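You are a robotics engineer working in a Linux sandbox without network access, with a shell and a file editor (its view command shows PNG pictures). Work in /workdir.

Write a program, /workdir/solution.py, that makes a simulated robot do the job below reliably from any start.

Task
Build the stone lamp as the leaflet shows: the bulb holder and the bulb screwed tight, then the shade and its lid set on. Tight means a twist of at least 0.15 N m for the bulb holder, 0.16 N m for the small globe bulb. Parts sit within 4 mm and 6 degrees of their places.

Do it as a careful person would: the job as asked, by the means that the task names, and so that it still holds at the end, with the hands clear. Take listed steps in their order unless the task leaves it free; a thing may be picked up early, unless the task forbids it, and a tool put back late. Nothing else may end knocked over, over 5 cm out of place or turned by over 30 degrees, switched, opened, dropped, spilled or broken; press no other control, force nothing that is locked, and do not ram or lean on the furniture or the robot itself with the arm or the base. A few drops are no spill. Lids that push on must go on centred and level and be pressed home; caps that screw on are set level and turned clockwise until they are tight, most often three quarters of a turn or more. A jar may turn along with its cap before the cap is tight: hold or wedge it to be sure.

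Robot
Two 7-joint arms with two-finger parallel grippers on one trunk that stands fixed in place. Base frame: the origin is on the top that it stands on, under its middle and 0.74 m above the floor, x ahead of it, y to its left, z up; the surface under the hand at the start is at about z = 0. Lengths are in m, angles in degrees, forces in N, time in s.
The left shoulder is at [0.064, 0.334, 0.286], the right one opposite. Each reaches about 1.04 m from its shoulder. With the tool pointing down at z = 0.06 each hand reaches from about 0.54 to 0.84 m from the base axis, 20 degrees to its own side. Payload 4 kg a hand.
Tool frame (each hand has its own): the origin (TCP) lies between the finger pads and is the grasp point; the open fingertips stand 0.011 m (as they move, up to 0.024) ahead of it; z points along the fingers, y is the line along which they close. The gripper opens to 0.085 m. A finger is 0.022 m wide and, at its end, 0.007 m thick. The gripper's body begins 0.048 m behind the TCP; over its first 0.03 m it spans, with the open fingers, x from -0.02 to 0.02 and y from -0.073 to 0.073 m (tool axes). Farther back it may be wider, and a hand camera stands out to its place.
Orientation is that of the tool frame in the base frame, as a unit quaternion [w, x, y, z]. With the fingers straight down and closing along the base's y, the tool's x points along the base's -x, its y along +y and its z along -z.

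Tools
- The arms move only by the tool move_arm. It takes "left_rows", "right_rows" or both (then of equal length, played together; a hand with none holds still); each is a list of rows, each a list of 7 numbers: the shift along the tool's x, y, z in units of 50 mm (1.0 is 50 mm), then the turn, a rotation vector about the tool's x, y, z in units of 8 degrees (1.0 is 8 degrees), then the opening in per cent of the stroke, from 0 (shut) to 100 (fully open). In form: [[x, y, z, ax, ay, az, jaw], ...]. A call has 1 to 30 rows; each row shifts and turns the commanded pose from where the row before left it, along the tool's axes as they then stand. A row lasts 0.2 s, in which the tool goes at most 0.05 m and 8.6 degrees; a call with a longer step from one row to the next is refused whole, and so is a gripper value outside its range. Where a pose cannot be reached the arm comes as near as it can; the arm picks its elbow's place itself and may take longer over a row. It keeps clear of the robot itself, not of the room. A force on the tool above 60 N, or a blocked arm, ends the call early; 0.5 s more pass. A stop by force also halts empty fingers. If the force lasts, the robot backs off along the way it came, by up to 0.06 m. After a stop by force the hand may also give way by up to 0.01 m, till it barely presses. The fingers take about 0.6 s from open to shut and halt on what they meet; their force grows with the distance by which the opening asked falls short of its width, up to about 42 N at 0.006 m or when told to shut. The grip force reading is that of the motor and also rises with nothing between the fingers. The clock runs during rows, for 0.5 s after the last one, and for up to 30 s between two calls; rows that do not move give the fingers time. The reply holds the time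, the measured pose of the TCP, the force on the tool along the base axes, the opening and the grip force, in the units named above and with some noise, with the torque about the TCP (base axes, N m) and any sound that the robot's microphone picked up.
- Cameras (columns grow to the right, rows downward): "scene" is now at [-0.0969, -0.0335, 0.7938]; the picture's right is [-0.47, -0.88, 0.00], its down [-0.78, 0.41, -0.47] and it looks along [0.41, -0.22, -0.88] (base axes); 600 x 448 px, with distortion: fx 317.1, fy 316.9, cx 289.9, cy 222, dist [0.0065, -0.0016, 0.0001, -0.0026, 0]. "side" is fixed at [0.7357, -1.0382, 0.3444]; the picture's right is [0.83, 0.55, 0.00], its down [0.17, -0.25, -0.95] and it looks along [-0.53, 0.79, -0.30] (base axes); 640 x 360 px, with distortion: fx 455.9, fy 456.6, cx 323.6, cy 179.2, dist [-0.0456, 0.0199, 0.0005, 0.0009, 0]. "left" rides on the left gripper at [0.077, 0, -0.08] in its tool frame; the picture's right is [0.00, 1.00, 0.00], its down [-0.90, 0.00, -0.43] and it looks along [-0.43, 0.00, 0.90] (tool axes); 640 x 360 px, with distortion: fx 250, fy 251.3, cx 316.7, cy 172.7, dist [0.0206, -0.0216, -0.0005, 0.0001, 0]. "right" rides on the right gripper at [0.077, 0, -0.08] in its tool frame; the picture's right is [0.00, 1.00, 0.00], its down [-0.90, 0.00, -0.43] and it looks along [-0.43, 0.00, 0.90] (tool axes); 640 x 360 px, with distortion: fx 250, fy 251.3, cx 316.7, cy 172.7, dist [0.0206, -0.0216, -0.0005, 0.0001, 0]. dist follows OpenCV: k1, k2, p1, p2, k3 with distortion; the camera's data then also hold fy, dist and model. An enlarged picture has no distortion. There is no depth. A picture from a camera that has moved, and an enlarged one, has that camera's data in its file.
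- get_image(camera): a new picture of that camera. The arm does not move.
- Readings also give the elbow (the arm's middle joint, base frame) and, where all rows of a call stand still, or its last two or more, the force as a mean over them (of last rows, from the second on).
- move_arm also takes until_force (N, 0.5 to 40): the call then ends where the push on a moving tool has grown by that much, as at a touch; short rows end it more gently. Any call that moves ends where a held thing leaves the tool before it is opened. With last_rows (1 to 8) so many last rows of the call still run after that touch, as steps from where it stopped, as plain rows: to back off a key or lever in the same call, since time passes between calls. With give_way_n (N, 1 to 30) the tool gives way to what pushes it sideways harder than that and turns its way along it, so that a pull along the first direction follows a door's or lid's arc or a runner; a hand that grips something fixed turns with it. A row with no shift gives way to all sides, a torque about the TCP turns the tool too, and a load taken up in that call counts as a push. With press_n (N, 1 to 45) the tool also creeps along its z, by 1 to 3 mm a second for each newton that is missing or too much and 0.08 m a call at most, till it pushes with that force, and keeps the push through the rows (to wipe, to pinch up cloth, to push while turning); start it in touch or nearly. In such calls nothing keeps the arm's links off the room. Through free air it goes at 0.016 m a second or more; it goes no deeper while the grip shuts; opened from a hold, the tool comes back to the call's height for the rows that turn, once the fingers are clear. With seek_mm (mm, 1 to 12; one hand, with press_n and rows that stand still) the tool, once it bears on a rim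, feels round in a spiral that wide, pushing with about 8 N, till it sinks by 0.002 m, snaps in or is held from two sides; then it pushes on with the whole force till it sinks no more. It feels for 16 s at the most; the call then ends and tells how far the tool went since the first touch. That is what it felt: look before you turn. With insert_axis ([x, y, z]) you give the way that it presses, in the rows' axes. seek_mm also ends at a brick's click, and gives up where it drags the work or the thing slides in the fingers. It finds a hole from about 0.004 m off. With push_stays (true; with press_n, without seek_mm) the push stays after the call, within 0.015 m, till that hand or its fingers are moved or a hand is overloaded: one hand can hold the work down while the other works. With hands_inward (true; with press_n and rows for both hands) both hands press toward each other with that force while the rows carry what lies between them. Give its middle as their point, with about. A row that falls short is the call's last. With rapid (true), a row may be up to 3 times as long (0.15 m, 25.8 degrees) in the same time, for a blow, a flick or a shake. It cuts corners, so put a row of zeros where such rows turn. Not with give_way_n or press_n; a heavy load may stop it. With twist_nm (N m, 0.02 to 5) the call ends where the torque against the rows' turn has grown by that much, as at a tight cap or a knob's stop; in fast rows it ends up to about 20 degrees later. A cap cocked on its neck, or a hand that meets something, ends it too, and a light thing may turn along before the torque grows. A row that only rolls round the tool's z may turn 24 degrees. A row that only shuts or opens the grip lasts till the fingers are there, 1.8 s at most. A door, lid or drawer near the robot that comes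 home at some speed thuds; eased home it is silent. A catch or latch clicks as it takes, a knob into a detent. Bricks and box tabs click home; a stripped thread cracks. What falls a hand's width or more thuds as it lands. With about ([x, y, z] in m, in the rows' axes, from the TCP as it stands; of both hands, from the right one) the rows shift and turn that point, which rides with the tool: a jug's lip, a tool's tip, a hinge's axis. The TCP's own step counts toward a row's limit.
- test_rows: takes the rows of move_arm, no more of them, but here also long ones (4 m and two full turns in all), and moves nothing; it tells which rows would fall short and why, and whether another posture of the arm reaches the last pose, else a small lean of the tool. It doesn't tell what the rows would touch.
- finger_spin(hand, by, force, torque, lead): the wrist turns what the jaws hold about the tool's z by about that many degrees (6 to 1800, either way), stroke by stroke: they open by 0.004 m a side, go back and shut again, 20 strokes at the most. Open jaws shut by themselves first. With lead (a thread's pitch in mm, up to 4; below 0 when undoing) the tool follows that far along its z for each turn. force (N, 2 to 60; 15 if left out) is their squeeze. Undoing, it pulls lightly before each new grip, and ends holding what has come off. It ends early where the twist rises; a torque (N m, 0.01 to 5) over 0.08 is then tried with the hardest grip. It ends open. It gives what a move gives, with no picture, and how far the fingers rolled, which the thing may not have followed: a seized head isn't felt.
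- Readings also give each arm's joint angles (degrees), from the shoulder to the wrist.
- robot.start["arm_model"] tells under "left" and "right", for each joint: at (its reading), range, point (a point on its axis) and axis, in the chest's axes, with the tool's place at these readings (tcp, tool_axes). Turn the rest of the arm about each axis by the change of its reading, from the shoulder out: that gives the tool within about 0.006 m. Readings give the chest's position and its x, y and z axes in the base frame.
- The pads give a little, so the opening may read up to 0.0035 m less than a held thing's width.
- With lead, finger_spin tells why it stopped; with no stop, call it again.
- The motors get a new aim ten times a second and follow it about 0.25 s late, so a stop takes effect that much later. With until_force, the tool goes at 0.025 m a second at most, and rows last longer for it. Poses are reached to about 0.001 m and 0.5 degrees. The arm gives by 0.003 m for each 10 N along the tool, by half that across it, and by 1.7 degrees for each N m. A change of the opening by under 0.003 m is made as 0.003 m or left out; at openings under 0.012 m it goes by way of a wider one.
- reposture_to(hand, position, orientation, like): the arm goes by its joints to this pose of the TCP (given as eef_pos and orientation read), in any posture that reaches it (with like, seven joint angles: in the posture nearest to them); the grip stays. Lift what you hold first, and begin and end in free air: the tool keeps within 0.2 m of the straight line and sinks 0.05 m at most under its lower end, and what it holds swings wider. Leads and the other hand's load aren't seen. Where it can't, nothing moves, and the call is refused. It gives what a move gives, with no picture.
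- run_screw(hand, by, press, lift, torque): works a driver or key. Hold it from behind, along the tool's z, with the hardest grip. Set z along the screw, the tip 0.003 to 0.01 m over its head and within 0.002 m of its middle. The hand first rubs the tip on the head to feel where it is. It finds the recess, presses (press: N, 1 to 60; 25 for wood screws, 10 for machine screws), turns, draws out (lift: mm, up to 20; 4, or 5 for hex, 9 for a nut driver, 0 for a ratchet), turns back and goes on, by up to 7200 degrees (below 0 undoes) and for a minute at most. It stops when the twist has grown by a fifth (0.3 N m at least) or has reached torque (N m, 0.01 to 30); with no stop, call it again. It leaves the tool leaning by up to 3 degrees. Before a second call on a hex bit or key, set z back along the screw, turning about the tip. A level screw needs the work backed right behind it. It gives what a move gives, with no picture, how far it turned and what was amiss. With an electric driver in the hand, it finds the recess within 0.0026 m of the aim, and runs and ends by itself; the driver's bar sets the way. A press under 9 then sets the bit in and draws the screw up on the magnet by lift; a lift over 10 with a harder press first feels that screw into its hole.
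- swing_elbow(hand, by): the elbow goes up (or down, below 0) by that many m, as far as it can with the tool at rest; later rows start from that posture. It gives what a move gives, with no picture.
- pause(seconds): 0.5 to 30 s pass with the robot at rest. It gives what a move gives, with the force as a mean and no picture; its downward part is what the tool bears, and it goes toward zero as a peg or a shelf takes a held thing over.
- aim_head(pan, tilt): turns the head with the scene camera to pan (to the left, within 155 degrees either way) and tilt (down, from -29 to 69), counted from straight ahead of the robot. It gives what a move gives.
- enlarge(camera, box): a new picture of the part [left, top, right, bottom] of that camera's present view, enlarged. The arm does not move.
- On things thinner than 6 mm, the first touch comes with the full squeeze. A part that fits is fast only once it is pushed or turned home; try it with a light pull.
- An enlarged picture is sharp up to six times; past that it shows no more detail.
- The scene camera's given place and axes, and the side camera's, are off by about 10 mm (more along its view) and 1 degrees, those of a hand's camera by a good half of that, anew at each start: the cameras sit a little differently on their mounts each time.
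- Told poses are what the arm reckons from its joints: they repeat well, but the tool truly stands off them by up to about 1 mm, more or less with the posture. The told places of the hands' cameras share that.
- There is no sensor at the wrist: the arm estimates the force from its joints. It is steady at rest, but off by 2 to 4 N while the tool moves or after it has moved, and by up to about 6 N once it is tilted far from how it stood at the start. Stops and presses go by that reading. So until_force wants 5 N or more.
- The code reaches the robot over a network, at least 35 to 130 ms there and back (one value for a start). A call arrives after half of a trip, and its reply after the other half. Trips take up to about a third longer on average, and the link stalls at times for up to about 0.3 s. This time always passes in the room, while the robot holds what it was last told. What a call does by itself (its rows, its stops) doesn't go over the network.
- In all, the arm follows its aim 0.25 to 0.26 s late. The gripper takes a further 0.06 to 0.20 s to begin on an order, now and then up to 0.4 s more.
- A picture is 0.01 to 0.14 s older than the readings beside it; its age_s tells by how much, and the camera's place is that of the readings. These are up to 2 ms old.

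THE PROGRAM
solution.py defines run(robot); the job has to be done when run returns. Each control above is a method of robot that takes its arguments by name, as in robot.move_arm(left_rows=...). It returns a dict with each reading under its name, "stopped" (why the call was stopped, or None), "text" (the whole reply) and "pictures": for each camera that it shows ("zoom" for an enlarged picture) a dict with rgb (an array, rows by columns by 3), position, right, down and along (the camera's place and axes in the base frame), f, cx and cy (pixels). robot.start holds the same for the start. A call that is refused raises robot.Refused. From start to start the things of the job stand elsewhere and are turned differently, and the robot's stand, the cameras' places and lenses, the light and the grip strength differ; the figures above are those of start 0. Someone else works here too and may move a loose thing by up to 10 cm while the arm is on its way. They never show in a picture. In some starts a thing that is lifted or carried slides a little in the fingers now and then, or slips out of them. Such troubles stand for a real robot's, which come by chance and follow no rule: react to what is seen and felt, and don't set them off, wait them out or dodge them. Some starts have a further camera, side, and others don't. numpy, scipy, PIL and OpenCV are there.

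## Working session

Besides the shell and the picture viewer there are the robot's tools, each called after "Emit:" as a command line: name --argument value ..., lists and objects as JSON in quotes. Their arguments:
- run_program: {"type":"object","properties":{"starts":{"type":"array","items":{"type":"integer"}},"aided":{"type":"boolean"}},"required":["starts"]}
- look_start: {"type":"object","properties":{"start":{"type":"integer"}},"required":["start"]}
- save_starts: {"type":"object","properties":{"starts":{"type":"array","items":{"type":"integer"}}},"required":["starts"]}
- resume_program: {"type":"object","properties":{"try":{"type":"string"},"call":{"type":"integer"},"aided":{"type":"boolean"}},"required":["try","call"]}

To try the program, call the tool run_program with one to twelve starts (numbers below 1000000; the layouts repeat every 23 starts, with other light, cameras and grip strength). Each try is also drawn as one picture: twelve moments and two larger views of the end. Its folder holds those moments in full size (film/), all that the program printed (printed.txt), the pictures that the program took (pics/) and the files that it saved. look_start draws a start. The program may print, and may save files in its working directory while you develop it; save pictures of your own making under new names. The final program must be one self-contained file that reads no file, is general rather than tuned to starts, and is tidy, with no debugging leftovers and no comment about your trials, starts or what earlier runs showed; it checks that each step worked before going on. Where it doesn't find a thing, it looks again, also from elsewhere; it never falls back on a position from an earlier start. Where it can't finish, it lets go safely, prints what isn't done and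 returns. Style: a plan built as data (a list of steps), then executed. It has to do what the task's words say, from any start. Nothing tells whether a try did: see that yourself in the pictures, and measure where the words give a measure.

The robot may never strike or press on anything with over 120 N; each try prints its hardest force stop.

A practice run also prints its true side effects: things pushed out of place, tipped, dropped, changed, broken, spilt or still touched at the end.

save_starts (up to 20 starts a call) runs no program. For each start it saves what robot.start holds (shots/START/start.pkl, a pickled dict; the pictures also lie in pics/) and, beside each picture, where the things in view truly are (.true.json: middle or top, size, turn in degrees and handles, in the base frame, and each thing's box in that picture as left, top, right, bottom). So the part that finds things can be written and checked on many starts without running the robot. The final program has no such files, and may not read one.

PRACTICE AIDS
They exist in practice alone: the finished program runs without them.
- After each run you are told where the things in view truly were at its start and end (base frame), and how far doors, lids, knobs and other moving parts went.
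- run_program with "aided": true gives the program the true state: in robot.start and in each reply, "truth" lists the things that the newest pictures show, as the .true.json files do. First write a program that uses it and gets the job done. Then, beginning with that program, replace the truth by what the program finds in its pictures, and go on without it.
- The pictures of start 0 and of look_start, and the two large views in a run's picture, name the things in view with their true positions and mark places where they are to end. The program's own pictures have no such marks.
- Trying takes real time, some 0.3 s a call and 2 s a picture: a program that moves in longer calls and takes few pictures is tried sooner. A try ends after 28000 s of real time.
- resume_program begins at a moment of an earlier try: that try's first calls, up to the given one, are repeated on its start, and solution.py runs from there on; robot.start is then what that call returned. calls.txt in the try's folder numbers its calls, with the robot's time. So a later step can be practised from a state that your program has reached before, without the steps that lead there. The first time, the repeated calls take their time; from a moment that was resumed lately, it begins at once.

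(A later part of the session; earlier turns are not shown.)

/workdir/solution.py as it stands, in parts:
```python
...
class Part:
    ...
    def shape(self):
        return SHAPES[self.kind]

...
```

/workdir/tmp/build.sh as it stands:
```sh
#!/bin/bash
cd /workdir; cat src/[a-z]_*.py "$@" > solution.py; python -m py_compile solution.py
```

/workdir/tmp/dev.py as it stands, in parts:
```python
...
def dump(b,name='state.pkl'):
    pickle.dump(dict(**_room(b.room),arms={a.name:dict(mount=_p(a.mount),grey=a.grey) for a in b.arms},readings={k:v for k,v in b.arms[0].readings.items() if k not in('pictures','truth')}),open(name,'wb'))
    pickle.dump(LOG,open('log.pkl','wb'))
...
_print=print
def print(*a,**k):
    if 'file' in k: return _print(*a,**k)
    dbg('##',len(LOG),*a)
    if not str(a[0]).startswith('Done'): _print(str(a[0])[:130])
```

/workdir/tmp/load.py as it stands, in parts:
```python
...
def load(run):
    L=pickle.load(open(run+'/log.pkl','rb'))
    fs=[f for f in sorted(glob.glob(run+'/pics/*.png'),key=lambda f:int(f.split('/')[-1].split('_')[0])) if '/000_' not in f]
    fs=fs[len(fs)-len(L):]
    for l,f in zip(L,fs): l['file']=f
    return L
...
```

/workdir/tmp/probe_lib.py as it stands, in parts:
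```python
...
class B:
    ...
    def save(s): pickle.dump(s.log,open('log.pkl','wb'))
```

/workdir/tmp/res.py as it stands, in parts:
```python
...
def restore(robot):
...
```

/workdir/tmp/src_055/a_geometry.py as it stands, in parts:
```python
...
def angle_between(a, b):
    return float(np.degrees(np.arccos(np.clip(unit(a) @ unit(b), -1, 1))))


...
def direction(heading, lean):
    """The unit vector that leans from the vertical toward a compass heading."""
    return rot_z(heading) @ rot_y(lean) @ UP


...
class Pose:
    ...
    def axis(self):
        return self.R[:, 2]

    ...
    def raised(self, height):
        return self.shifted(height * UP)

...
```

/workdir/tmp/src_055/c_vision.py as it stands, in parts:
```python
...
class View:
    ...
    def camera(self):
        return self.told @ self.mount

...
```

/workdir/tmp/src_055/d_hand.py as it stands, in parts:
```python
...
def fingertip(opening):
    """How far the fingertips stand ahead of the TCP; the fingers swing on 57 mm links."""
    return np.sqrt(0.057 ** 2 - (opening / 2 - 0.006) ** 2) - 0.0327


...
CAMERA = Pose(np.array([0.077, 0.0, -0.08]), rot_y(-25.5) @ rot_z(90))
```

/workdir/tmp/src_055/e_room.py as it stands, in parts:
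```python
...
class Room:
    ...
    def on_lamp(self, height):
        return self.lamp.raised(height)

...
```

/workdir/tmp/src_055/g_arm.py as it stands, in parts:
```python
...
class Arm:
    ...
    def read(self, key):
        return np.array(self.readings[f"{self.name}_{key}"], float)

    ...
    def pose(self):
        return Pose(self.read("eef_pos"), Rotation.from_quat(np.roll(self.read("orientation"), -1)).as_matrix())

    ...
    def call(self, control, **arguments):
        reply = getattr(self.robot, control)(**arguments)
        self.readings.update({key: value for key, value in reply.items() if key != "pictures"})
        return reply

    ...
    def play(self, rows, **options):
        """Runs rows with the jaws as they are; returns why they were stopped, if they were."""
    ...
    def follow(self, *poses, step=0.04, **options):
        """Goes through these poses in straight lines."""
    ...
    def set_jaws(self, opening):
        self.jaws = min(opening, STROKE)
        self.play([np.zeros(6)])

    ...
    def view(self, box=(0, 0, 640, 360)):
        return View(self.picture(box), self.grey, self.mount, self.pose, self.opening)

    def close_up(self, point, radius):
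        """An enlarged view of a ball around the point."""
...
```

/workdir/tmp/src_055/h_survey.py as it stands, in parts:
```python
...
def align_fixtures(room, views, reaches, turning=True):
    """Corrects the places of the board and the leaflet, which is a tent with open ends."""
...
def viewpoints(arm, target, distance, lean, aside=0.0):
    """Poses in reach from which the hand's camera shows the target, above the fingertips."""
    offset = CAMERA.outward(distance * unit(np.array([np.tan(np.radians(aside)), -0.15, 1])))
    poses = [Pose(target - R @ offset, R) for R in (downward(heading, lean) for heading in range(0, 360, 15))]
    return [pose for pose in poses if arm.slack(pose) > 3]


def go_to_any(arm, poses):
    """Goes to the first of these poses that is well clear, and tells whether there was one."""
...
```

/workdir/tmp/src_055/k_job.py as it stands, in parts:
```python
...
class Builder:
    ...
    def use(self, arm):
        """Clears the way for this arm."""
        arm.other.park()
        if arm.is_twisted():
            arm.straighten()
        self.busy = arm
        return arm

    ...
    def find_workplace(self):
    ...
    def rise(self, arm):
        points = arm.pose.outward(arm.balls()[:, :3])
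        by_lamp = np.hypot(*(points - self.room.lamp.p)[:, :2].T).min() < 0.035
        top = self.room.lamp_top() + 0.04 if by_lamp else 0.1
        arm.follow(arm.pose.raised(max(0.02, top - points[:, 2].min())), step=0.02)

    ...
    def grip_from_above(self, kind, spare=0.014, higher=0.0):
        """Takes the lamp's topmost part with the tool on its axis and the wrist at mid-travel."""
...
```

Emit:
run_program --starts '[104,105,108]' --aided true

```text
start 104: the program ran to its end; ended at 1046 s after 588 calls; force stops 0; side effects: none; picture: runs/056_start104/film.png
truly, at the start (base frame, m): green stone disc middle [0.415, 0.392, 0.019], turned -79.0 degrees; brass spacer middle [0.387, 0.059, 0.017], turned 56.0 degrees; red stone disc middle [0.244, 0.51, 0.016], turned 71.0 degrees; brass spacer middle [0.354, -0.152, 0.017], turned 89.0 degrees; blue stone disc middle [0.373, 0.305, 0.019], turned -2.0 degrees; brass spacer middle [0.479, -0.109, 0.017], turned -79.0 degrees; yellow stone disc middle [0.46, 0.49, 0.019], turned 29.0 degrees; brass spacer middle [0.537, 0.132, 0.005], turned 147.0 degrees; purple stone disc middle [0.465, 0.274, 0.019], turned 5.0 degrees; brass spacer middle [0.41, -0.164, 0.017], turned -76.0 degrees; white stone disc middle [0.244, 0.376, 0.016], turned 117.0 degrees; amber lamp shade middle [0.509, -0.207, 0.046], turned -78.0 degrees; brass shade lid middle [0.427, -0.034, 0.026], turned 155.0 degrees; bulb holder middle [0.299, 0.067, 0.03], turned -84.0 degrees; small globe bulb middle [0.437, -0.255, 0.013], turned -39.0 degrees; lamp leaflet middle [0.627, 0.37, 0.133], turned -90.0 degrees
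truly, at the end (base frame, m): green stone disc middle [0.345, 0.187, 0.047], turned -54.0 degrees; brass spacer middle [0.345, 0.187, 0.102], turned 65.0 degrees; red stone disc middle [0.345, 0.187, 0.069], turned -68.0 degrees; brass spacer middle [0.345, 0.187, 0.124], turned 115.0 degrees; blue stone disc middle [0.345, 0.187, 0.091], turned -21.0 degrees; brass spacer middle [0.346, 0.187, 0.08], turned -55.0 degrees; yellow stone disc middle [0.345, 0.187, 0.113], turned 25.0 degrees; brass spacer middle [0.346, 0.187, 0.058], turned 160.0 degrees; purple stone disc middle [0.346, 0.187, 0.135], turned 16.0 degrees; brass spacer middle [0.346, 0.187, 0.146], turned -66.0 degrees; white stone disc middle [0.346, 0.187, 0.157], turned 57.0 degrees; amber lamp shade middle [0.346, 0.187, 0.205], turned 28.0 degrees; brass shade lid middle [0.346, 0.187, 0.251], turned 171.0 degrees; bulb holder middle [0.346, 0.187, 0.181], turned 149.0 degrees; small globe bulb middle [0.437, -0.255, 0.013], turned -39.0 degrees
truly, parts that move: iron heat dial turns from 0 (shut) to 270 (open) degrees: 0 at the start, 0 to 0 on the way, 0 at the end
Trying again to put the spacer on: the spacer was hemmed in and had to be slid out first.
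{'name': 'amber lamp shade', 'centre': [0.346, 0.187, 0.205], 'size': [0.058, 0.058, 0.078], 'yaw': 28.0, 'tilt': 0, 'foot_top_z': [0.166, 0.244]}
{'name': 'brass shade lid', 'centre': [0.346, 0.187, 0.251], 'size': [0.058, 0.058, 0.028], 'yaw': 171.0, 'tilt': 0, 'foot_top_z': [0.237, 0.265]}
{'name': 'bulb holder', 'centre': [0.346, 0.187, 0.181], 'size': [0.059, 0.059, 0.036], 'yaw': 149.0, 'tilt': 0, 'foot_top_z': [0.163, 0.199]}
cpu 129 t 1046.0 pics 137 calls 451 built 14

start 105: the program ran to its end; ended at 965 s after 525 calls; force stops 0; side effects: none; picture: runs/056_start105/film.png
truly, at the start (base frame, m): green stone disc middle [0.255, 0.106, 0.019], turned 92.0 degrees; brass spacer middle [0.398, -0.284, 0.017], turned 7.0 degrees; red stone disc middle [0.17, 0.116, 0.016], turned 155.0 degrees; brass spacer middle [0.292, -0.395, 0.017], turned -80.0 degrees; blue stone disc middle [0.155, -0.01, 0.019], turned 72.0 degrees; brass spacer middle [0.393, -0.516, 0.017], turned -122.0 degrees; yellow stone disc middle [0.34, 0.029, 0.019], turned 120.0 degrees; brass spacer middle [0.403, -0.47, 0.017], turned -167.0 degrees; purple stone disc middle [0.138, -0.122, 0.014], turned 29.0 degrees; brass spacer middle [0.293, -0.314, 0.017], turned 127.0 degrees; white stone disc middle [0.25, -0.097, 0.019], turned 80.0 degrees; amber lamp shade middle [0.308, -0.631, 0.046], turned -115.0 degrees; brass shade lid middle [0.365, -0.368, 0.026], turned -77.0 degrees; bulb holder middle [0.208, -0.426, 0.03], turned 45.0 degrees; small globe bulb middle [0.393, -0.575, 0.026], turned -143.0 degrees; lamp leaflet middle [0.529, -0.029, 0.133], turned -89.0 degrees
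truly, at the end (base frame, m): green stone disc middle [0.244, -0.21, 0.047], turned 92.0 degrees; brass spacer middle [0.244, -0.211, 0.058], turned -23.0 degrees; red stone disc middle [0.243, -0.209, 0.069], turned -88.0 degrees; brass spacer middle [0.243, -0.21, 0.08], turned -83.0 degrees; blue stone disc middle [0.244, -0.21, 0.091], turned 68.0 degrees; brass spacer middle [0.243, -0.21, 0.124], turned -127.0 degrees; yellow stone disc middle [0.244, -0.21, 0.113], turned 102.0 degrees; brass spacer middle [0.243, -0.21, 0.146], turned -177.0 degrees; purple stone disc middle [0.243, -0.21, 0.135], turned 38.0 degrees; brass spacer middle [0.243, -0.21, 0.102], turned 125.0 degrees; white stone disc middle [0.243, -0.209, 0.157], turned 77.0 degrees; amber lamp shade middle [0.244, -0.209, 0.205], turned -24.0 degrees; brass shade lid middle [0.244, -0.208, 0.251], turned -46.0 degrees; bulb holder middle [0.243, -0.21, 0.181], turned -8.0 degrees; small globe bulb middle [0.391, -0.572, 0.026], turned 179.0 degrees
Trying again to put the spacer on: the jaws closed to 0 mm, which is not the spacer's width.
{'name': 'amber lamp shade', 'centre': [0.244, -0.209, 0.205], 'size': [0.058, 0.058, 0.078], 'yaw': -24.0, 'tilt': 0, 'foot_top_z': [0.166, 0.244]}
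{'name': 'brass shade lid', 'centre': [0.244, -0.208, 0.251], 'size': [0.058, 0.058, 0.028], 'yaw': -46.0, 'tilt': 0, 'foot_top_z': [0.237, 0.265]}
{'name': 'bulb holder', 'centre': [0.243, -0.21, 0.181], 'size': [0.059, 0.059, 0.036], 'yaw': -8.0, 'tilt': 0, 'foot_top_z': [0.163, 0.199]}
cpu 121 t 965.1 pics 141 calls 384 built 14

start 108: the program ran to its end; ended at 1344 s after 890 calls; force stops 0; side effects: none; picture: runs/056_start108/film.png
truly, at the start (base frame, m): green stone disc middle [0.155, 0.01, 0.019], turned -81.0 degrees; brass spacer middle [0.282, -0.419, 0.017], turned 5.0 degrees; red stone disc middle [0.172, 0.095, 0.019], turned -135.0 degrees; brass spacer middle [0.322, -0.407, 0.017], turned 49.0 degrees; blue stone disc middle [0.181, -0.095, 0.019], turned -84.0 degrees; brass spacer middle [0.371, -0.305, 0.017], turned -116.0 degrees; yellow stone disc middle [0.375, 0.054, 0.019], turned 152.0 degrees; brass spacer middle [0.418, -0.384, 0.011], turned -89.0 degrees; purple stone disc middle [0.274, 0.108, 0.019], turned 5.0 degrees; brass spacer middle [0.284, -0.548, 0.017], turned 40.0 degrees; white stone disc middle [0.267, 0.019, 0.019], turned 179.0 degrees; amber lamp shade middle [0.369, -0.481, 0.051], turned 101.0 degrees; brass shade lid middle [0.221, -0.652, 0.014], turned 145.0 degrees; bulb holder middle [0.189, -0.391, 0.03], turned 19.0 degrees; small globe bulb middle [0.269, -0.346, 0.026], turned 19.0 degrees; lamp leaflet middle [0.532, -0.012, 0.133], turned -90.0 degrees
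truly, at the end (base frame, m): green stone disc middle [0.247, -0.218, 0.047], turned -71.0 degrees; brass spacer middle [0.247, -0.217, 0.102], turned -10.0 degrees; red stone disc middle [0.247, -0.217, 0.069], turned 157.0 degrees; brass spacer middle [0.246, -0.217, 0.146], turned 29.0 degrees; blue stone disc middle [0.247, -0.218, 0.091], turned -114.0 degrees; brass spacer middle [0.247, -0.218, 0.058], turned -137.0 degrees; yellow stone disc middle [0.247, -0.217, 0.113], turned -45.0 degrees; brass spacer middle [0.246, -0.217, 0.124], turned -9.0 degrees; purple stone disc middle [0.247, -0.217, 0.135], turned 16.0 degrees; brass spacer middle [0.246, -0.218, 0.08], turned 101.0 degrees; white stone disc middle [0.247, -0.217, 0.157], turned 157.0 degrees; amber lamp shade middle [0.247, -0.218, 0.205], turned 161.0 degrees; brass shade lid middle [0.247, -0.219, 0.251], turned -109.0 degrees; bulb holder middle [0.247, -0.217, 0.181], turned -105.0 degrees; small globe bulb middle [0.27, -0.349, 0.026], turned -20.0 degrees
truly, parts that move: iron heat dial turns from 0 (shut) to 270 (open) degrees: 0 at the start, 0 to 0 on the way, 0 at the end
{'name': 'amber lamp shade', 'centre': [0.247, -0.218, 0.205], 'size': [0.058, 0.058, 0.078], 'yaw': 161.0, 'tilt': 0, 'foot_top_z': [0.166, 0.244]}
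{'name': 'brass shade lid', 'centre': [0.247, -0.219, 0.251], 'size': [0.058, 0.058, 0.028], 'yaw': -109.0, 'tilt': 0, 'foot_top_z': [0.237, 0.265]}
{'name': 'bulb holder', 'centre': [0.247, -0.217, 0.181], 'size': [0.059, 0.059, 0.036], 'yaw': -105.0, 'tilt': 0, 'foot_top_z': [0.163, 0.199]}
cpu 134 t 1344.1 pics 140 calls 750 built 14
```

```bash
cd /workdir && cp tmp/clean_055.py solution.py; grep -h -A4 "^13 lid" runs/056_start1*/dbg.txt | grep release; ls tmp/*.png | head -80; ls runs | head -60 | tr '\n' ' '; grep -l -i leaflet tmp/*.py | head -30
```

```text
   release z 225.6 F [-0.8  1.8  0.6]
   release z 225.6 F [ 0.1  0.4 -0.4]
   release z 226.4 F [-1.3  0.   0.4]
tmp/a.png
tmp/b.png
tmp/m0.png
tmp/m1.png
tmp/m2.png
003_start7 004_start7 005_start8 006_start8 007_start0 008_start0 009_start0 009_start1 009_start10 009_start11 009_start2 009_start3 009_start4 009_start5 009_start6 009_start7 009_start8 009_start9 010_start0 011_start0 012_start0 013_start4 014_start4 015_start4 016_start0 017_start0 018_start4 019_start0 019_start2 019_start3 019_start6 019_start8 020_start0 020_start4 021_start0 021_start4 022_start4 023_start4 024_start5 025_start4 026_start4 027_start0 027_start1 027_start2 028_start0 029_start0 030_start0 031_start0 032_start16 032_start17 032_start3 032_start6 032_start7 032_start8 033_start17 034_start12 034_start15 034_start17 034_start19 034_start22 tmp/clean_055.py
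tmp/dev.py
tmp/dry.py
tmp/leaf.py
tmp/res.py
tmp/restore.py
tmp/sh.py
tmp/t1.py
tmp/t36.py
tmp/t37.py
tmp/t38.py
tmp/t41.py
tmp/t42.py
tmp/t44.py
tmp/t51.py
tmp/t8.py
tmp/x9.py
```

```bash
cd /workdir && cat tmp/leaf.py | head -60; for r in runs/00[1-8]*; do echo $r $(ls $r/pics 2>/dev/null | wc -l); done; ls pics | head
```

```text
import json,glob,pickle,cv2,numpy as np,collections
sz=collections.defaultdict(set)
ims=[]
for s in range(28):
    for f in sorted(glob.glob(f'shots/{s}/pics/*.true.json')):
        for t in json.load(open(f))['things']:
            sz[t['name']].add(tuple(t['size']))
    T=json.load(open(f'shots/{s}/pics/000_scene.true.json'))['things']
    l=[t for t in T if 'leaflet' in t['name']]
    if not l or s>22: continue
    c=np.array(l[0]['centre'])
    p=pickle.load(open(f'shots/{s}/start.pkl','rb'))['pictures']['scene']
    P=np.array([[c[0]+.05,c[1]+.21,.265],[c[0]+.05,c[1]-.21,.265],[c[0]-.097,c[1]-.21,0],[c[0]-.097,c[1]+.21,0]])
    d=P-p['position']; z=d@p['along']; uv=np.c_[p['cx']+p['f']*(d@p['right'])/z,p['cy']+p['f']*(d@p['down'])/z]
    H=cv2.getPerspectiveTransform(uv.astype('f4'),np.array([[15,15],[285,15],[285,205],[15,205]],'f4'))
    im=cv2.warpPerspective(p['rgb'][...,::-1],H,(300,220),flags=cv2.INTER_CUBIC); cv2.putText(im,str(s),(0,215),0,.6,(0,0,255),2); ims.append(im)
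print(dict(sz))
while len(ims)%6: ims.append(ims[0]*0)
cv2.imwrite('tmp/a.png',np.vstack([np.hstack(ims[i:i+6]) for i in range(0,len(ims),6)]))
runs/003_start7 28
runs/004_start7 20
runs/005_start8 36
runs/006_start8 40
runs/007_start0 44
runs/008_start0 32
```

```bash
cd /workdir && python - <<'E'
from PIL import Image, ImageDraw
import glob
fs=[f for r in sorted(glob.glob('runs/00[3-8]*')) for f in sorted(glob.glob(r+'/pics/*zoom.png'))]
print(len(fs))
cols=10
W=Image.new('RGB',(cols*150,((len(fs)+cols-1)//cols)*100))
d=ImageDraw.Draw(W)
for i,f in enumerate(fs):
    im=Image.open(f).convert('RGB'); im.thumbnail((150,100)); W.paste(im,((i%cols)*150,(i//cols)*100)); d.text(((i%cols)*150,(i//cols)*100),f[5:8]+'/'+f.split('/')[-1][:3],fill=(255,0,0))
W.save('tmp/a.png')
E
```

```text
65
```

View /workdir/tmp/a.png

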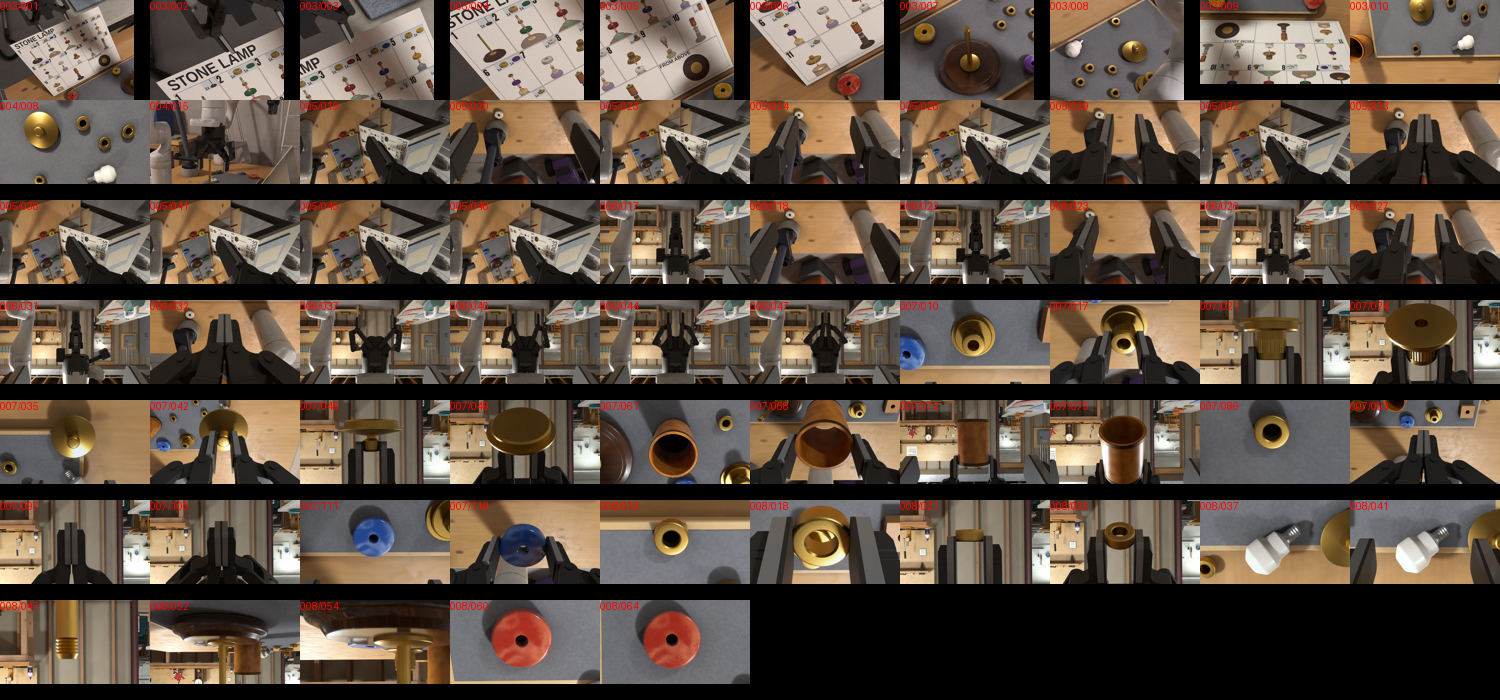

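```bash
cd /workdir && cat > tmp/x_leaf.py <<'E'
def run(robot):
    b=Builder(robot); b.find_workplace(); room=b.room
    align_fixtures(room,[a.view() for a in b.arms],(0.02,0.012,0.008,0.005))
    _print(room.leaflet.p)
    up=room.leaflet.R@direction(0,30); n=room.leaflet.R@direction(180,60); left=room.leaflet.R[:,1]
    arm=b.use(b.arms[0])
    def at(y,s): return room.leaflet.p+y*left+s*up
    out=[]
    for cy in (0.1,-0.1):
        poses=viewpoints(arm,at(cy,0.12),0.27,-15)+viewpoints(arm,at(cy,0.12),0.27,-35)+viewpoints(arm,at(cy,0.12),0.27,35)+viewpoints(arm,at(cy,0.12),0.27,60)
        poses.sort(key=lambda p:(p@CAMERA).axis@n)
        _print(go_to_any(arm,poses), angle_between((arm.pose@CAMERA).axis,-n))
        vs=[arm.view()]
        for dy in (-0.07,0,0.07):
            for s in (0.05,0.13,0.21):
                vs.append(arm.close_up(at(cy+dy,s),0.05))
        for v in vs: out.append(dict(rgb=v.rgb.astype('u1'),p=v.camera.p,R=v.camera.R,f=v.f,c=v.centre))
    pickle.dump(dict(views=out,o=room.leaflet.p,left=left,up=up),open('leaf.pkl','wb'))
E
tmp/build.sh tmp/dev.py tmp/x_leaf.py
```

```text
(no output)
```

Emit:
run_program --starts '[0]' --aided true

```text
start 0: the program ran to its end; ended at 28 s after 31 calls; force stops 0; side effects: none; picture: runs/057_start0/film.png
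truly, at the start (base frame, m): green stone disc middle [0.409, -0.009, 0.019], turned -180.0 degrees; brass spacer middle [0.458, -0.504, 0.017], turned -87.0 degrees; red stone disc middle [0.304, 0.035, 0.019], turned -160.0 degrees; brass spacer middle [0.417, -0.529, 0.017], turned 83.0 degrees; blue stone disc middle [0.28, -0.363, 0.019], turned -167.0 degrees; brass spacer middle [0.501, -0.466, 0.017], turned -122.0 degrees; yellow stone disc middle [0.322, 0.14, 0.007], turned -10.0 degrees; brass spacer middle [0.398, -0.421, 0.017], turned 121.0 degrees; purple stone disc middle [0.475, -0.084, 0.019], turned -130.0 degrees; brass spacer middle [0.358, -0.632, 0.005], turned 119.0 degrees; white stone disc middle [0.239, -0.046, 0.014], turned 131.0 degrees; amber lamp shade middle [0.375, -0.344, 0.051], turned 177.0 degrees; brass shade lid middle [0.503, -0.595, 0.026], turned -30.0 degrees; bulb holder middle [0.302, -0.454, 0.03], turned 170.0 degrees; small globe bulb middle [0.431, -0.6, 0.025], turned -3.0 degrees; lamp leaflet middle [0.627, -0.03, 0.133], turned -90.0 degrees
truly, at the end (base frame, m): green stone disc middle [0.409, -0.009, 0.019], turned -180.0 degrees; brass spacer middle [0.458, -0.504, 0.017], turned -87.0 degrees; red stone disc middle [0.304, 0.035, 0.019], turned -160.0 degrees; brass spacer middle [0.417, -0.529, 0.017], turned 83.0 degrees; blue stone disc middle [0.28, -0.363, 0.019], turned -167.0 degrees; brass spacer middle [0.501, -0.466, 0.017], turned -122.0 degrees; yellow stone disc middle [0.322, 0.14, 0.007], turned -10.0 degrees; brass spacer middle [0.398, -0.421, 0.017], turned 121.0 degrees; purple stone disc middle [0.475, -0.084, 0.019], turned -130.0 degrees; brass spacer middle [0.358, -0.632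, 0.005], turned 119.0 degrees; white stone disc middle [0.239, -0.046, 0.014], turned 131.0 degrees; amber lamp shade middle [0.375, -0.344, 0.051], turned 177.0 degrees; brass shade lid middle [0.503, -0.595, 0.026], turned -30.0 degrees; bulb holder middle [0.302, -0.454, 0.03], turned 170.0 degrees; small globe bulb middle [0.431, -0.6, 0.025], turned -3.0 degrees; lamp leaflet middle [0.627, -0.03, 0.133], turned -90.0 degrees
[ 0.53112175 -0.02336923  0.        ]
True 0.43631968041232266
True 0.3065856476847378
```

```bash
cd /workdir && cp tmp/clean_055.py solution.py && cat > tmp/leaf2.py <<'E'
import pickle,cv2,numpy as np,sys
d=pickle.load(open('runs/057_start0/leaf.pkl','rb'))
def rect(y0,y1,s0,s1,px,views):
    ys=np.arange(y0,y1,-px); ss=np.arange(s0,s1,-px)
    P=d['o']+ys[None,:,None]*d['left']+ss[:,None,None]*d['up']
    out=np.zeros(P.shape[:2]+(3,),'u1')
    for v in views:
        q=(P-v['p'])@v['R']; uv=(v['c']+v['f']*q[...,:2]/q[...,2:]).astype('f4')
        im=cv2.remap(v['rgb'],uv[...,0],uv[...,1],cv2.INTER_CUBIC)
        h,w=v['rgb'].shape[:2]
        m=(uv[...,0]>1)&(uv[...,0]<w-2)&(uv[...,1]>1)&(uv[...,1]<h-2)
        out[m]=im[m]
    return out[...,::-1]
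if __name__=='__main__':
    V=d['views']
    a=rect(0.22,0,0.30,0,0.0003,V[:10]); b=rect(0,-0.22,0.30,0,0.0003,V[10:])
    cv2.imwrite('tmp/a.png',np.hstack([a,b]))
E
python tmp/leaf2.py
```

```text
(no output)
```

View /workdir/tmp/a.png

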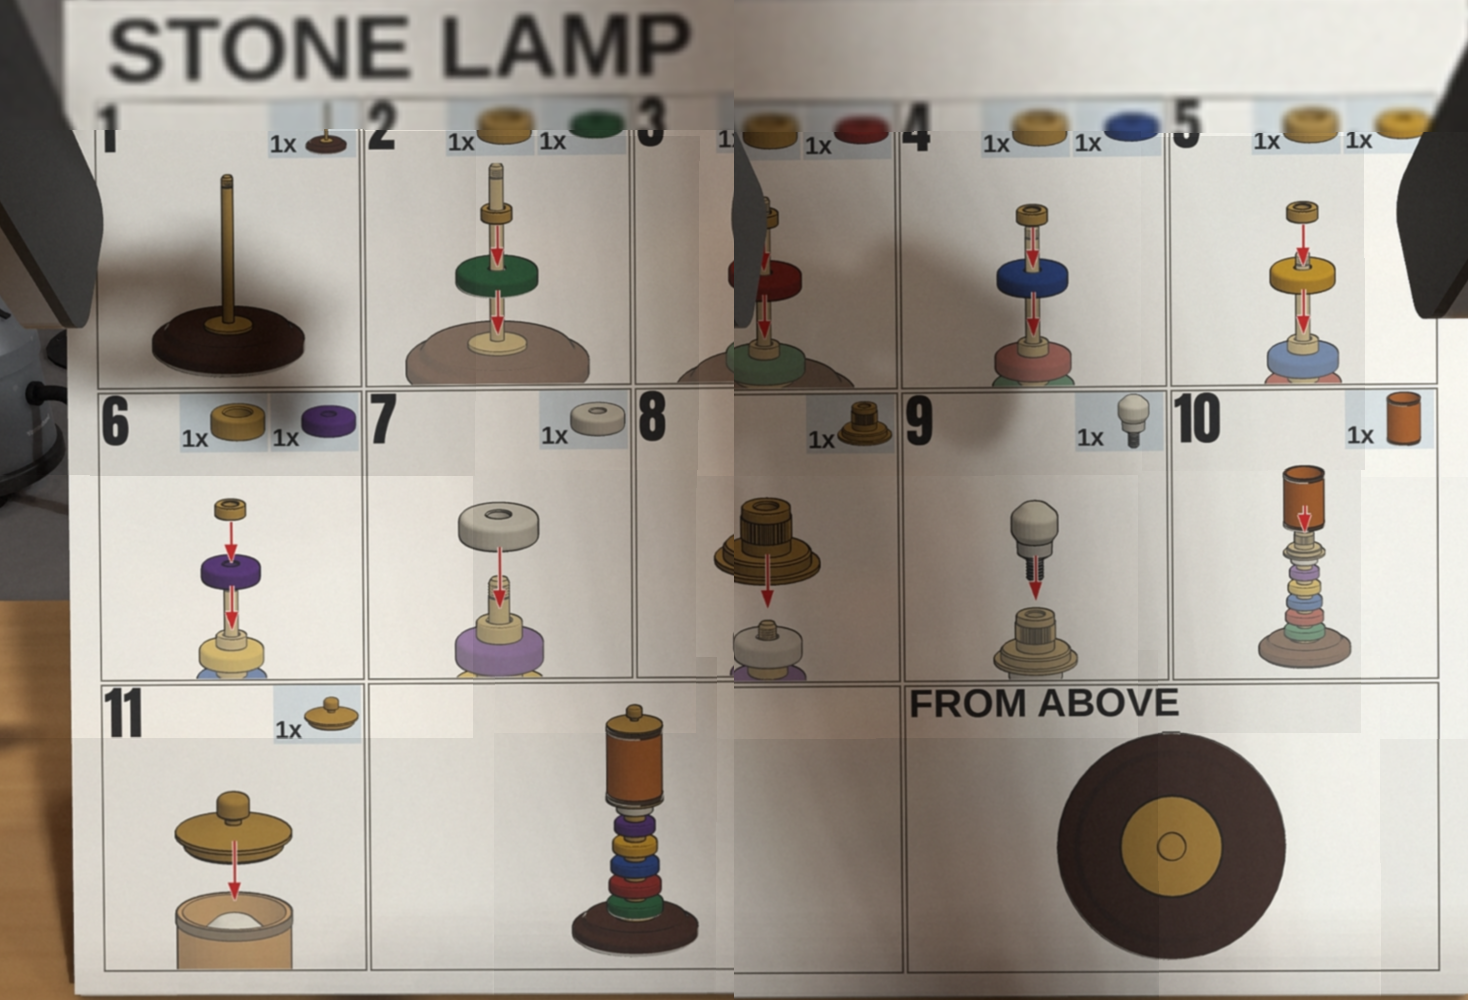

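```bash
cd /workdir && python - <<'E'
import sys; sys.path.insert(0,'tmp')
from leaf2 import *
V=d['views']
y=lambda u:0.22-u*0.0003; s=lambda v:0.30-v*0.0003
a=rect(y(160),y(310),s(780),s(970),0.00007,[V[7]])
b=rect(y(585),y(685),s(695),s(830),0.00005,[V[17]])
b2=rect(y(585),y(685),s(695),s(830),0.00005,[V[1]])
c=cv2.imread('runs/007_start0/pics/049_zoom.png')
print(a.shape,b.shape,c.shape)
H=810
f=lambda im:cv2.resize(im,(int(im.shape[1]*H/im.shape[0]),H))
cv2.imwrite('tmp/a.png',np.hstack([f(a),f(b2)]))
cv2.imwrite('tmp/b.png',c)
E
```

```text
(815, 643, 3) (810, 600, 3) (358, 640, 3)
```

View /workdir/tmp/a.png

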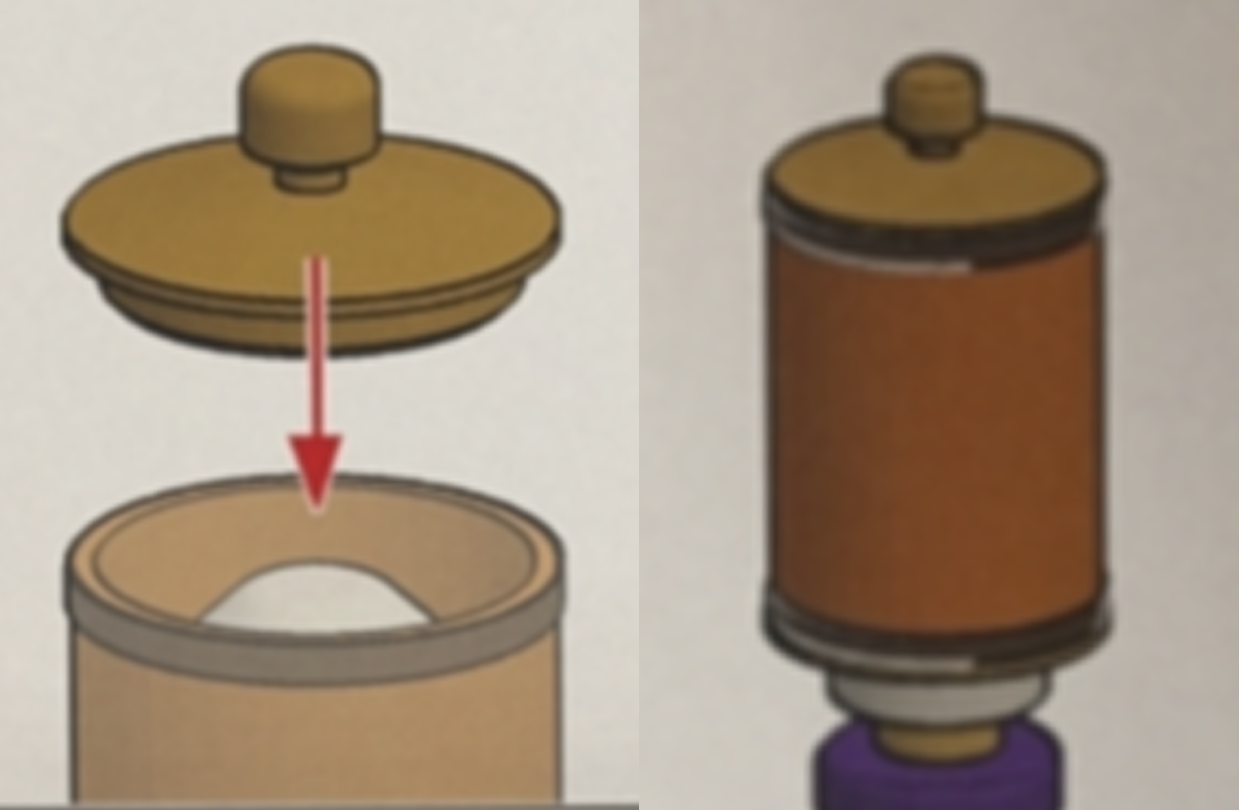

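View /workdir/tmp/b.png

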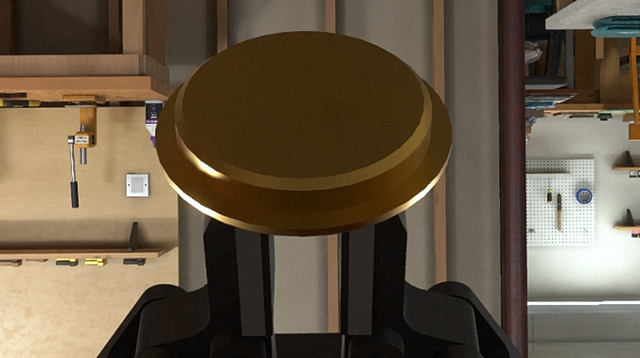

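```bash
cd /workdir && cat tmp/res.py; cat tmp/x12.py; grep -n -A14 "^12 bulb" runs/054_start104/dbg.txt | cut -c1-200;  grep -n "Done: screw" -B6 runs/054_start105/dbg.txt | cut -c1-200; grep -n finger_spin runs/054_start104/calls.txt
```

```text
# res.py run:picindex ...  -> tmp/restore.py ; prints the call number of each picture
import sys,pickle,base64,json; sys.path.insert(0,'tmp')
from load import load
D=[]
for a in sys.argv[1:]:
    r,i=a.split(':'); run='runs/'+r; L=load(run); i=int(i); l=L[i]; S=pickle.load(open(run+'/state.pkl','rb'))
    D.append(dict(room=l['room'],arms=S['arms'],held=l['held'],cam=l['cam'],key=list(l['st']['left_eef_pos'])+list(l['st']['right_eef_pos'])+[l['st']['t']*1e-3],
      lens={c:{q:json.load(open(f'{run}/pics/000_{c}.json'))[q] for q in('f','cx','cy')} for c in('left','right')}))
    print(r,'call',[x.split()[0] for x in open(run+'/calls.txt') if x.split()[-1]=='enlarge'][i],l['tag'],l['by'])
open('tmp/restore.py','w').write(f'''
import base64
def restore(robot):
    D=pickle.loads(base64.b64decode({base64.b64encode(pickle.dumps(D))!r})); U=lambda x:None if x is None else Pose(*x)
    st=robot.start; key=np.array(list(st['left_eef_pos'])+list(st['right_eef_pos'])+[st['t']*1e-3]); d=min(D,key=lambda d:np.linalg.norm(d['key']-key))
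    st['pictures']=d['lens']
    b=Builder(robot); room=b.room; S=d['room']
    room.board,room.leaflet,room.lamp=U(S['board']),U(S['leaflet']),U(S['lamp']); room.built=S['built']; room.to_build=S['to_build']; room.parts=[Part(k,U(p),s) for k,p,s in S['parts']]
    for a in b.arms:
        a.mount=U(d['arms'][a.name]['mount']); a.grey=d['arms'][a.name]['grey']; a.jaws=min(STROKE,a.opening)
        if a.name==d['cam']:
            b.busy=a
            if d['held']: a.held=Part(d['held'][0],U(d['held'][1])); a.jaws=0
    return b
''')

def run(robot):
    b=restore(robot); st=[s for s in PLAN if isinstance(s,Put)][len(b.room.built)]
    try: scan(b.busy); b.put(st); print(f'OK {st}')
    except Trouble as e: print(f'Stopped {st}: {e}')
    finally: b.withdraw()
84:12 bulb left pic 130 at [437.1, -254.8, 14.9] tilt 79 score 0.4 lean -75.0 slant 24 cost 0.65 space 11.9 slack 36 
85-   lamp pic 131 moved [1.0, -0.3] score 0.3 
86-   grip pic 132  open 32.5 moved [0.7, 0.4, -0.1] lean -74.5 
87-   lamp pic 133 moved [-0.6, 0.2] score 0.22 
88-   lamp pic 134 moved [1.0, -0.1] score 0.33 
89-   grip pic 135  open 32.5 moved [0.1, -0.3, 0.5] lean -74.4 
90-   lamp pic 136 moved [-1.1, 0.3] score 0.22 
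91-   ! left move_arm ['until_force'] 945.0 stopped in row 4 (left hand): the force on the tool changed by as much  [349.8, 203.8, 245.2] 
92-   ! left move_arm ['press_n', 'seek_mm', 'insert_axis'] 947.7 stopped in row 10 (left hand): it sank and bears again, or is held fro  [349.7, 203.2, 239.0] 
93-   release z 180.3 F [-2.6  3.2  2.7]
94-   inspect pic 137 seated ['m0.54 off0.3 dz-0.1 tilt1.0']
95-## 138 Done: put the bulb on.
96-   lamp pic 138 moved [0.5, -0.0] score 0.61 
97-   ! left finger_spin ['hand', 'by', 'force', 'torque', 'lead'] 1062.8 the twist at the wrist rose to the torque asked for  [345.3, 185.9, 243.1] 353.0
98- -0.11 -0.07 -0.13 -0.19 0.20 0.26 0.21 0.28 0.23 0.23 0.25 0.27 0.29   lamp pic 139 moved [0.3, -0.5] score 0.54 
93-## 130 Done: put the holder on.
94-   lamp pic 130 moved [0.2, 0.0] score 0.42 
95-   ! right finger_spin ['hand', 'by', 'force', 'torque', 'lead'] 828.4 the twist at the wrist rose to the torque asked for  [247.1, -212.0, 199.6] 161.0
96- 0.09 0.12 0.10 0.12 0.36 0.39 0.46   ! right move_arm [] 886.2 stopped in row 1 (right hand): the held thing left the tool; the comma  [247.7, -211.1, 198.9] 
97- 0.42   lamp pic 131 moved [0.1, 0.6] score 0.41 
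98-   inspect pic 132 seated ['m0.49 off1.5 dz-1.3 tilt0.1']
99:## 133 Done: screw the holder tight.
--
106-   inspect pic 138 seated ['m0.47 off0.8 dz0.6 tilt1.5']
107-## 139 Done: put the bulb on.
108-   lamp pic 139 moved [-0.6, 1.4] score 0.63 
109-   ! right finger_spin ['hand', 'by', 'force', 'torque', 'lead'] 1054.9 the twist at the wrist rose to the torque asked for  [246.3, -212.3, 240.9] 378.0
110- 0.06 0.09 0.10 0.07 0.46 0.46 0.38   lamp pic 140 moved [-0.3, 0.0] score 0.64 
111-   inspect pic 141 seated ['m0.63 off0.7 dz0.6 tilt0.3']
112:## 142 Done: screw the bulb tight.
414:414 744.4 s finger_spin
415:415 803.8 s finger_spin
416:416 824.3 s finger_spin
536:536 1021.4 s finger_spin
537:537 1062.8 s finger_spin
```

```bash
cd /workdir && python tmp/res.py 054_start105:141 && cat > tmp/x_deeper.py <<'E'
def show(r,tag):
    T=r.get('truth') or []; T=T['things'] if isinstance(T,dict) else T
    _print(tag,[(x['name'].split()[-1],x['yaw'],x['foot_top_z'],x['tilt']) for x in T if any(k in x['name'] for k in('globe','holder','green','base'))],r.get('heard') or '')
def run(robot):
    b=restore(robot); room=b.room
    arm=b.grip_from_above('bulb'); start=arm.pose
    def touch():
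        arm.jaws=0.047; arm.follow(Pose(start.p,arm.pose.R),start,start.raised(0.05)); arm.set_jaws(0)
        arm.follow(Pose(room.on_lamp(0.2295+fingertip(0)+0.004).p,start.R),step=0.01)
        zs=[]
        for _ in range(2):
            arm.play([np.zeros(6)]*15,press_n=10,push_stays=True); zs.append(round(1e3*arm.pose.p[2],2)); zs.append(round(float(arm.read('contact_force')[2]),1))
        _print('touch',zs)
        arm.follow(start.raised(0.05)); arm.set_jaws(0.047); arm.follow(start,step=0.01)
    touch()
    for press in (15,30,30,45,45,45):
        arm.jaws=0.043
        for pose in (Pose(start.p, arm.pose.R), start, start): arm.follow(pose)
        arm.set_jaws(0)
        arm.play([np.zeros(6)]*6,press_n=press,push_stays=True)
        tw=[]
        for _ in range(6):
            r=arm.call('move_arm',**{arm.name+'_rows':[[0,0,0,0,0,0.5,0]]},press_n=press,push_stays=True); tw.append(round(float(arm.read('torque')[2]),2))
        show(r,f'{press} {tw}')
        arm.set_jaws(0.043)
    touch()
    b.rise(arm)
E
tmp/build.sh tmp/dev.py tmp/restore.py tmp/x_deeper.py
```

```text
054_start105 call 599 12 bulb ['inspect', 'screw', 'run']
```

Emit:
resume_program --try "054_start105" --call 599 --aided true

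```text
start 105: the program ran to its end; ended at 1228 s after 98 calls; force stops 0; side effects: none; picture: runs/058_start105/film.png
truly, at the start (base frame, m): green stone disc middle [0.255, 0.106, 0.019], turned 92.0 degrees; brass spacer middle [0.398, -0.284, 0.017], turned 7.0 degrees; red stone disc middle [0.17, 0.116, 0.016], turned 155.0 degrees; brass spacer middle [0.292, -0.395, 0.017], turned -80.0 degrees; blue stone disc middle [0.155, -0.01, 0.019], turned 72.0 degrees; brass spacer middle [0.393, -0.516, 0.017], turned -122.0 degrees; yellow stone disc middle [0.34, 0.029, 0.019], turned 120.0 degrees; brass spacer middle [0.403, -0.47, 0.017], turned -167.0 degrees; purple stone disc middle [0.138, -0.122, 0.014], turned 29.0 degrees; brass spacer middle [0.293, -0.314, 0.017], turned 127.0 degrees; white stone disc middle [0.25, -0.097, 0.019], turned 80.0 degrees; amber lamp shade middle [0.308, -0.631, 0.046], turned -115.0 degrees; brass shade lid middle [0.365, -0.368, 0.026], turned -77.0 degrees; bulb holder middle [0.208, -0.426, 0.03], turned 45.0 degrees; small globe bulb middle [0.393, -0.575, 0.026], turned -143.0 degrees; lamp leaflet middle [0.529, -0.029, 0.133], turned -89.0 degrees
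truly, at the end (base frame, m): green stone disc middle [0.246, -0.211, 0.047], turned 90.0 degrees; brass spacer middle [0.246, -0.212, 0.058], turned -26.0 degrees; red stone disc middle [0.247, -0.211, 0.069], turned -92.0 degrees; brass spacer middle [0.246, -0.211, 0.08], turned -71.0 degrees; blue stone disc middle [0.246, -0.212, 0.091], turned 80.0 degrees; brass spacer middle [0.246, -0.212, 0.124], turned -131.0 degrees; yellow stone disc middle [0.246, -0.211, 0.113], turned 112.0 degrees; brass spacer middle [0.247, -0.211, 0.146], turned -162.0 degrees; purple stone disc middle [0.246, -0.212, 0.135], turned 121.0 degrees; brass spacer middle [0.246, -0.212, 0.102], turned 125.0 degrees; white stone disc middle [0.246, -0.212, 0.157], turned 43.0 degrees; amber lamp shade middle [0.309, -0.632, 0.046], turned -116.0 degrees; brass shade lid middle [0.366, -0.367, 0.026], turned -77.0 degrees; bulb holder middle [0.246, -0.212, 0.181], turned -4.0 degrees; small globe bulb middle [0.246, -0.212, 0.213], turned -92.0 degrees; lamp base middle [0.246, -0.212, 0.092], turned -92.0 degrees
touch [np.float64(265.4), 9.8, np.float64(265.4), 9.5]
15 [0.43, 0.5, 0.33, 0.36, 0.4, 0.46] [('disc', 91.0, [0.041, 0.054], 0), ('holder', -3.0, [0.163, 0.199], 0), ('bulb', -91.0, [0.184, 0.242], 0), ('base', -91.0, [0.012, 0.172], 0)] 
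30 [0.48, 0.21, 0.2, 0.27, 0.23, 0.36] [('disc', 91.0, [0.041, 0.054], 0), ('holder', -3.0, [0.163, 0.199], 0), ('bulb', -91.0, [0.184, 0.242], 0), ('base', -91.0, [0.012, 0.172], 0)] 
30 [0.36, 0.39, 0.19, 0.23, 0.4, 0.4] [('disc', 91.0, [0.041, 0.054], 0), ('holder', -3.0, [0.163, 0.199], 0), ('bulb', -91.0, [0.184, 0.242], 0), ('base', -92.0, [0.012, 0.172], 0)] 
45 [0.32, 0.16, 0.29, 0.29, 0.54, 0.53] [('disc', 91.0, [0.041, 0.054], 0), ('holder', -3.0, [0.163, 0.199], 0), ('bulb', -91.0, [0.184, 0.242], 0), ('base', -92.0, [0.012, 0.172], 0)] 
45 [0.31, 0.13, 0.26, 0.49, 0.55, 0.66] [('disc', 91.0, [0.041, 0.054], 0), ('holder', -4.0, [0.163, 0.199], 0), ('bulb', -92.0, [0.184, 0.242], 0), ('base', -92.0, [0.012, 0.172], 0)] 
45 [0.25, 0.08, 0.19, 0.48, 0.54, 0.73] [('disc', 90.0, [0.041, 0.054], 0), ('holder', -4.0, [0.163, 0.199], 0), ('bulb', -92.0, [0.184, 0.242], 0), ('base', -92.0, [0.012, 0.172], 0)] 
touch [np.float64(265.4), 10.9, np.float64(265.4), 11.1]
```

```bash
cd /workdir && tail -8 runs/054_start105/dbg.txt | cut -c1-160; python - <<'E'
import sys; sys.path.insert(0,'tmp')
from load import load
print(len(load('runs/054_start105')))
E
N=$(python -c "
import sys; sys.path.insert(0,'tmp')
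from load import load
print(len(load('runs/054_start105'))-1)"); python tmp/res.py 054_start105:$N && cat > tmp/x_press.py <<'E'
def show(r,tag):
    T=r.get('truth') or []; T=T['things'] if isinstance(T,dict) else T
    _print(tag,[(x['name'].split()[-1],x['yaw'],x['foot_top_z'],x['tilt']) for x in T if any(k in x['name'] for k in('shade','globe'))],r.get('heard') or '')
def run(robot):
    b=restore(robot); room=b.room
    arm=b.grip_from_above('lid'); start=arm.pose
    def press(n,rows=12,tw=0):
        r=arm.call('move_arm',**{arm.name+'_rows':[[0,0,0,0,0,tw,0]]*rows},press_n=n,push_stays=True)
        show(r,f"{n} N tw {tw}: z {1e3*arm.pose.p[2]:.2f} F {arm.read('contact_force')[2]:.1f} T {arm.read('torque')[2]:.2f}")
    arm.set_jaws(0); press(8); press(30); press(30,12,0.9); press(30,12,-0.9)
    arm.jaws=0.03; arm.follow(arm.pose.raised(0.001)); arm.set_jaws(0.03); arm.follow(start.raised(0.04)); arm.set_jaws(0)
    arm.follow(Pose(room.on_lamp(0.258+fingertip(0)+0.004).p,start.R),step=0.01)
    for n in (8,8,45,45,8,8): press(n,15)
    arm.follow(start.raised(0.06)); show(arm.call('move_arm',**{arm.name+'_rows':[[0]*7]}),'after')
E
tmp/build.sh tmp/dev.py tmp/restore.py tmp/x_press.py
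```

```text
## 147 Done: put the shade on.
14 lid right pic 148 at [365.0, -366.7, 26.0] tilt 0 score 0.57 lean 0.0 slant 0 cost 0.53 space 49.0 slack 8 
   grip pic 149  open 15.7 moved [-0.9, -0.5, 0.1] lean -1.9 
   lamp pic 150 moved [0.7, 0.9] score 0.46 
   ! right move_arm ['until_force'] 1178.2 stopped in row 4 (right hand): the force on the tool changed by as muc  [245.3, -209.1, 281.1] 
   release z 230.2 F [ 0.   2.  -0.3]
   inspect pic 151 seated ['m0.22 off0.9 dz-0.7 tilt1.1']
## 152 Done: put the lid on.
152
054_start105 call 647 14 lid ['inspect', 'put', 'run']
```

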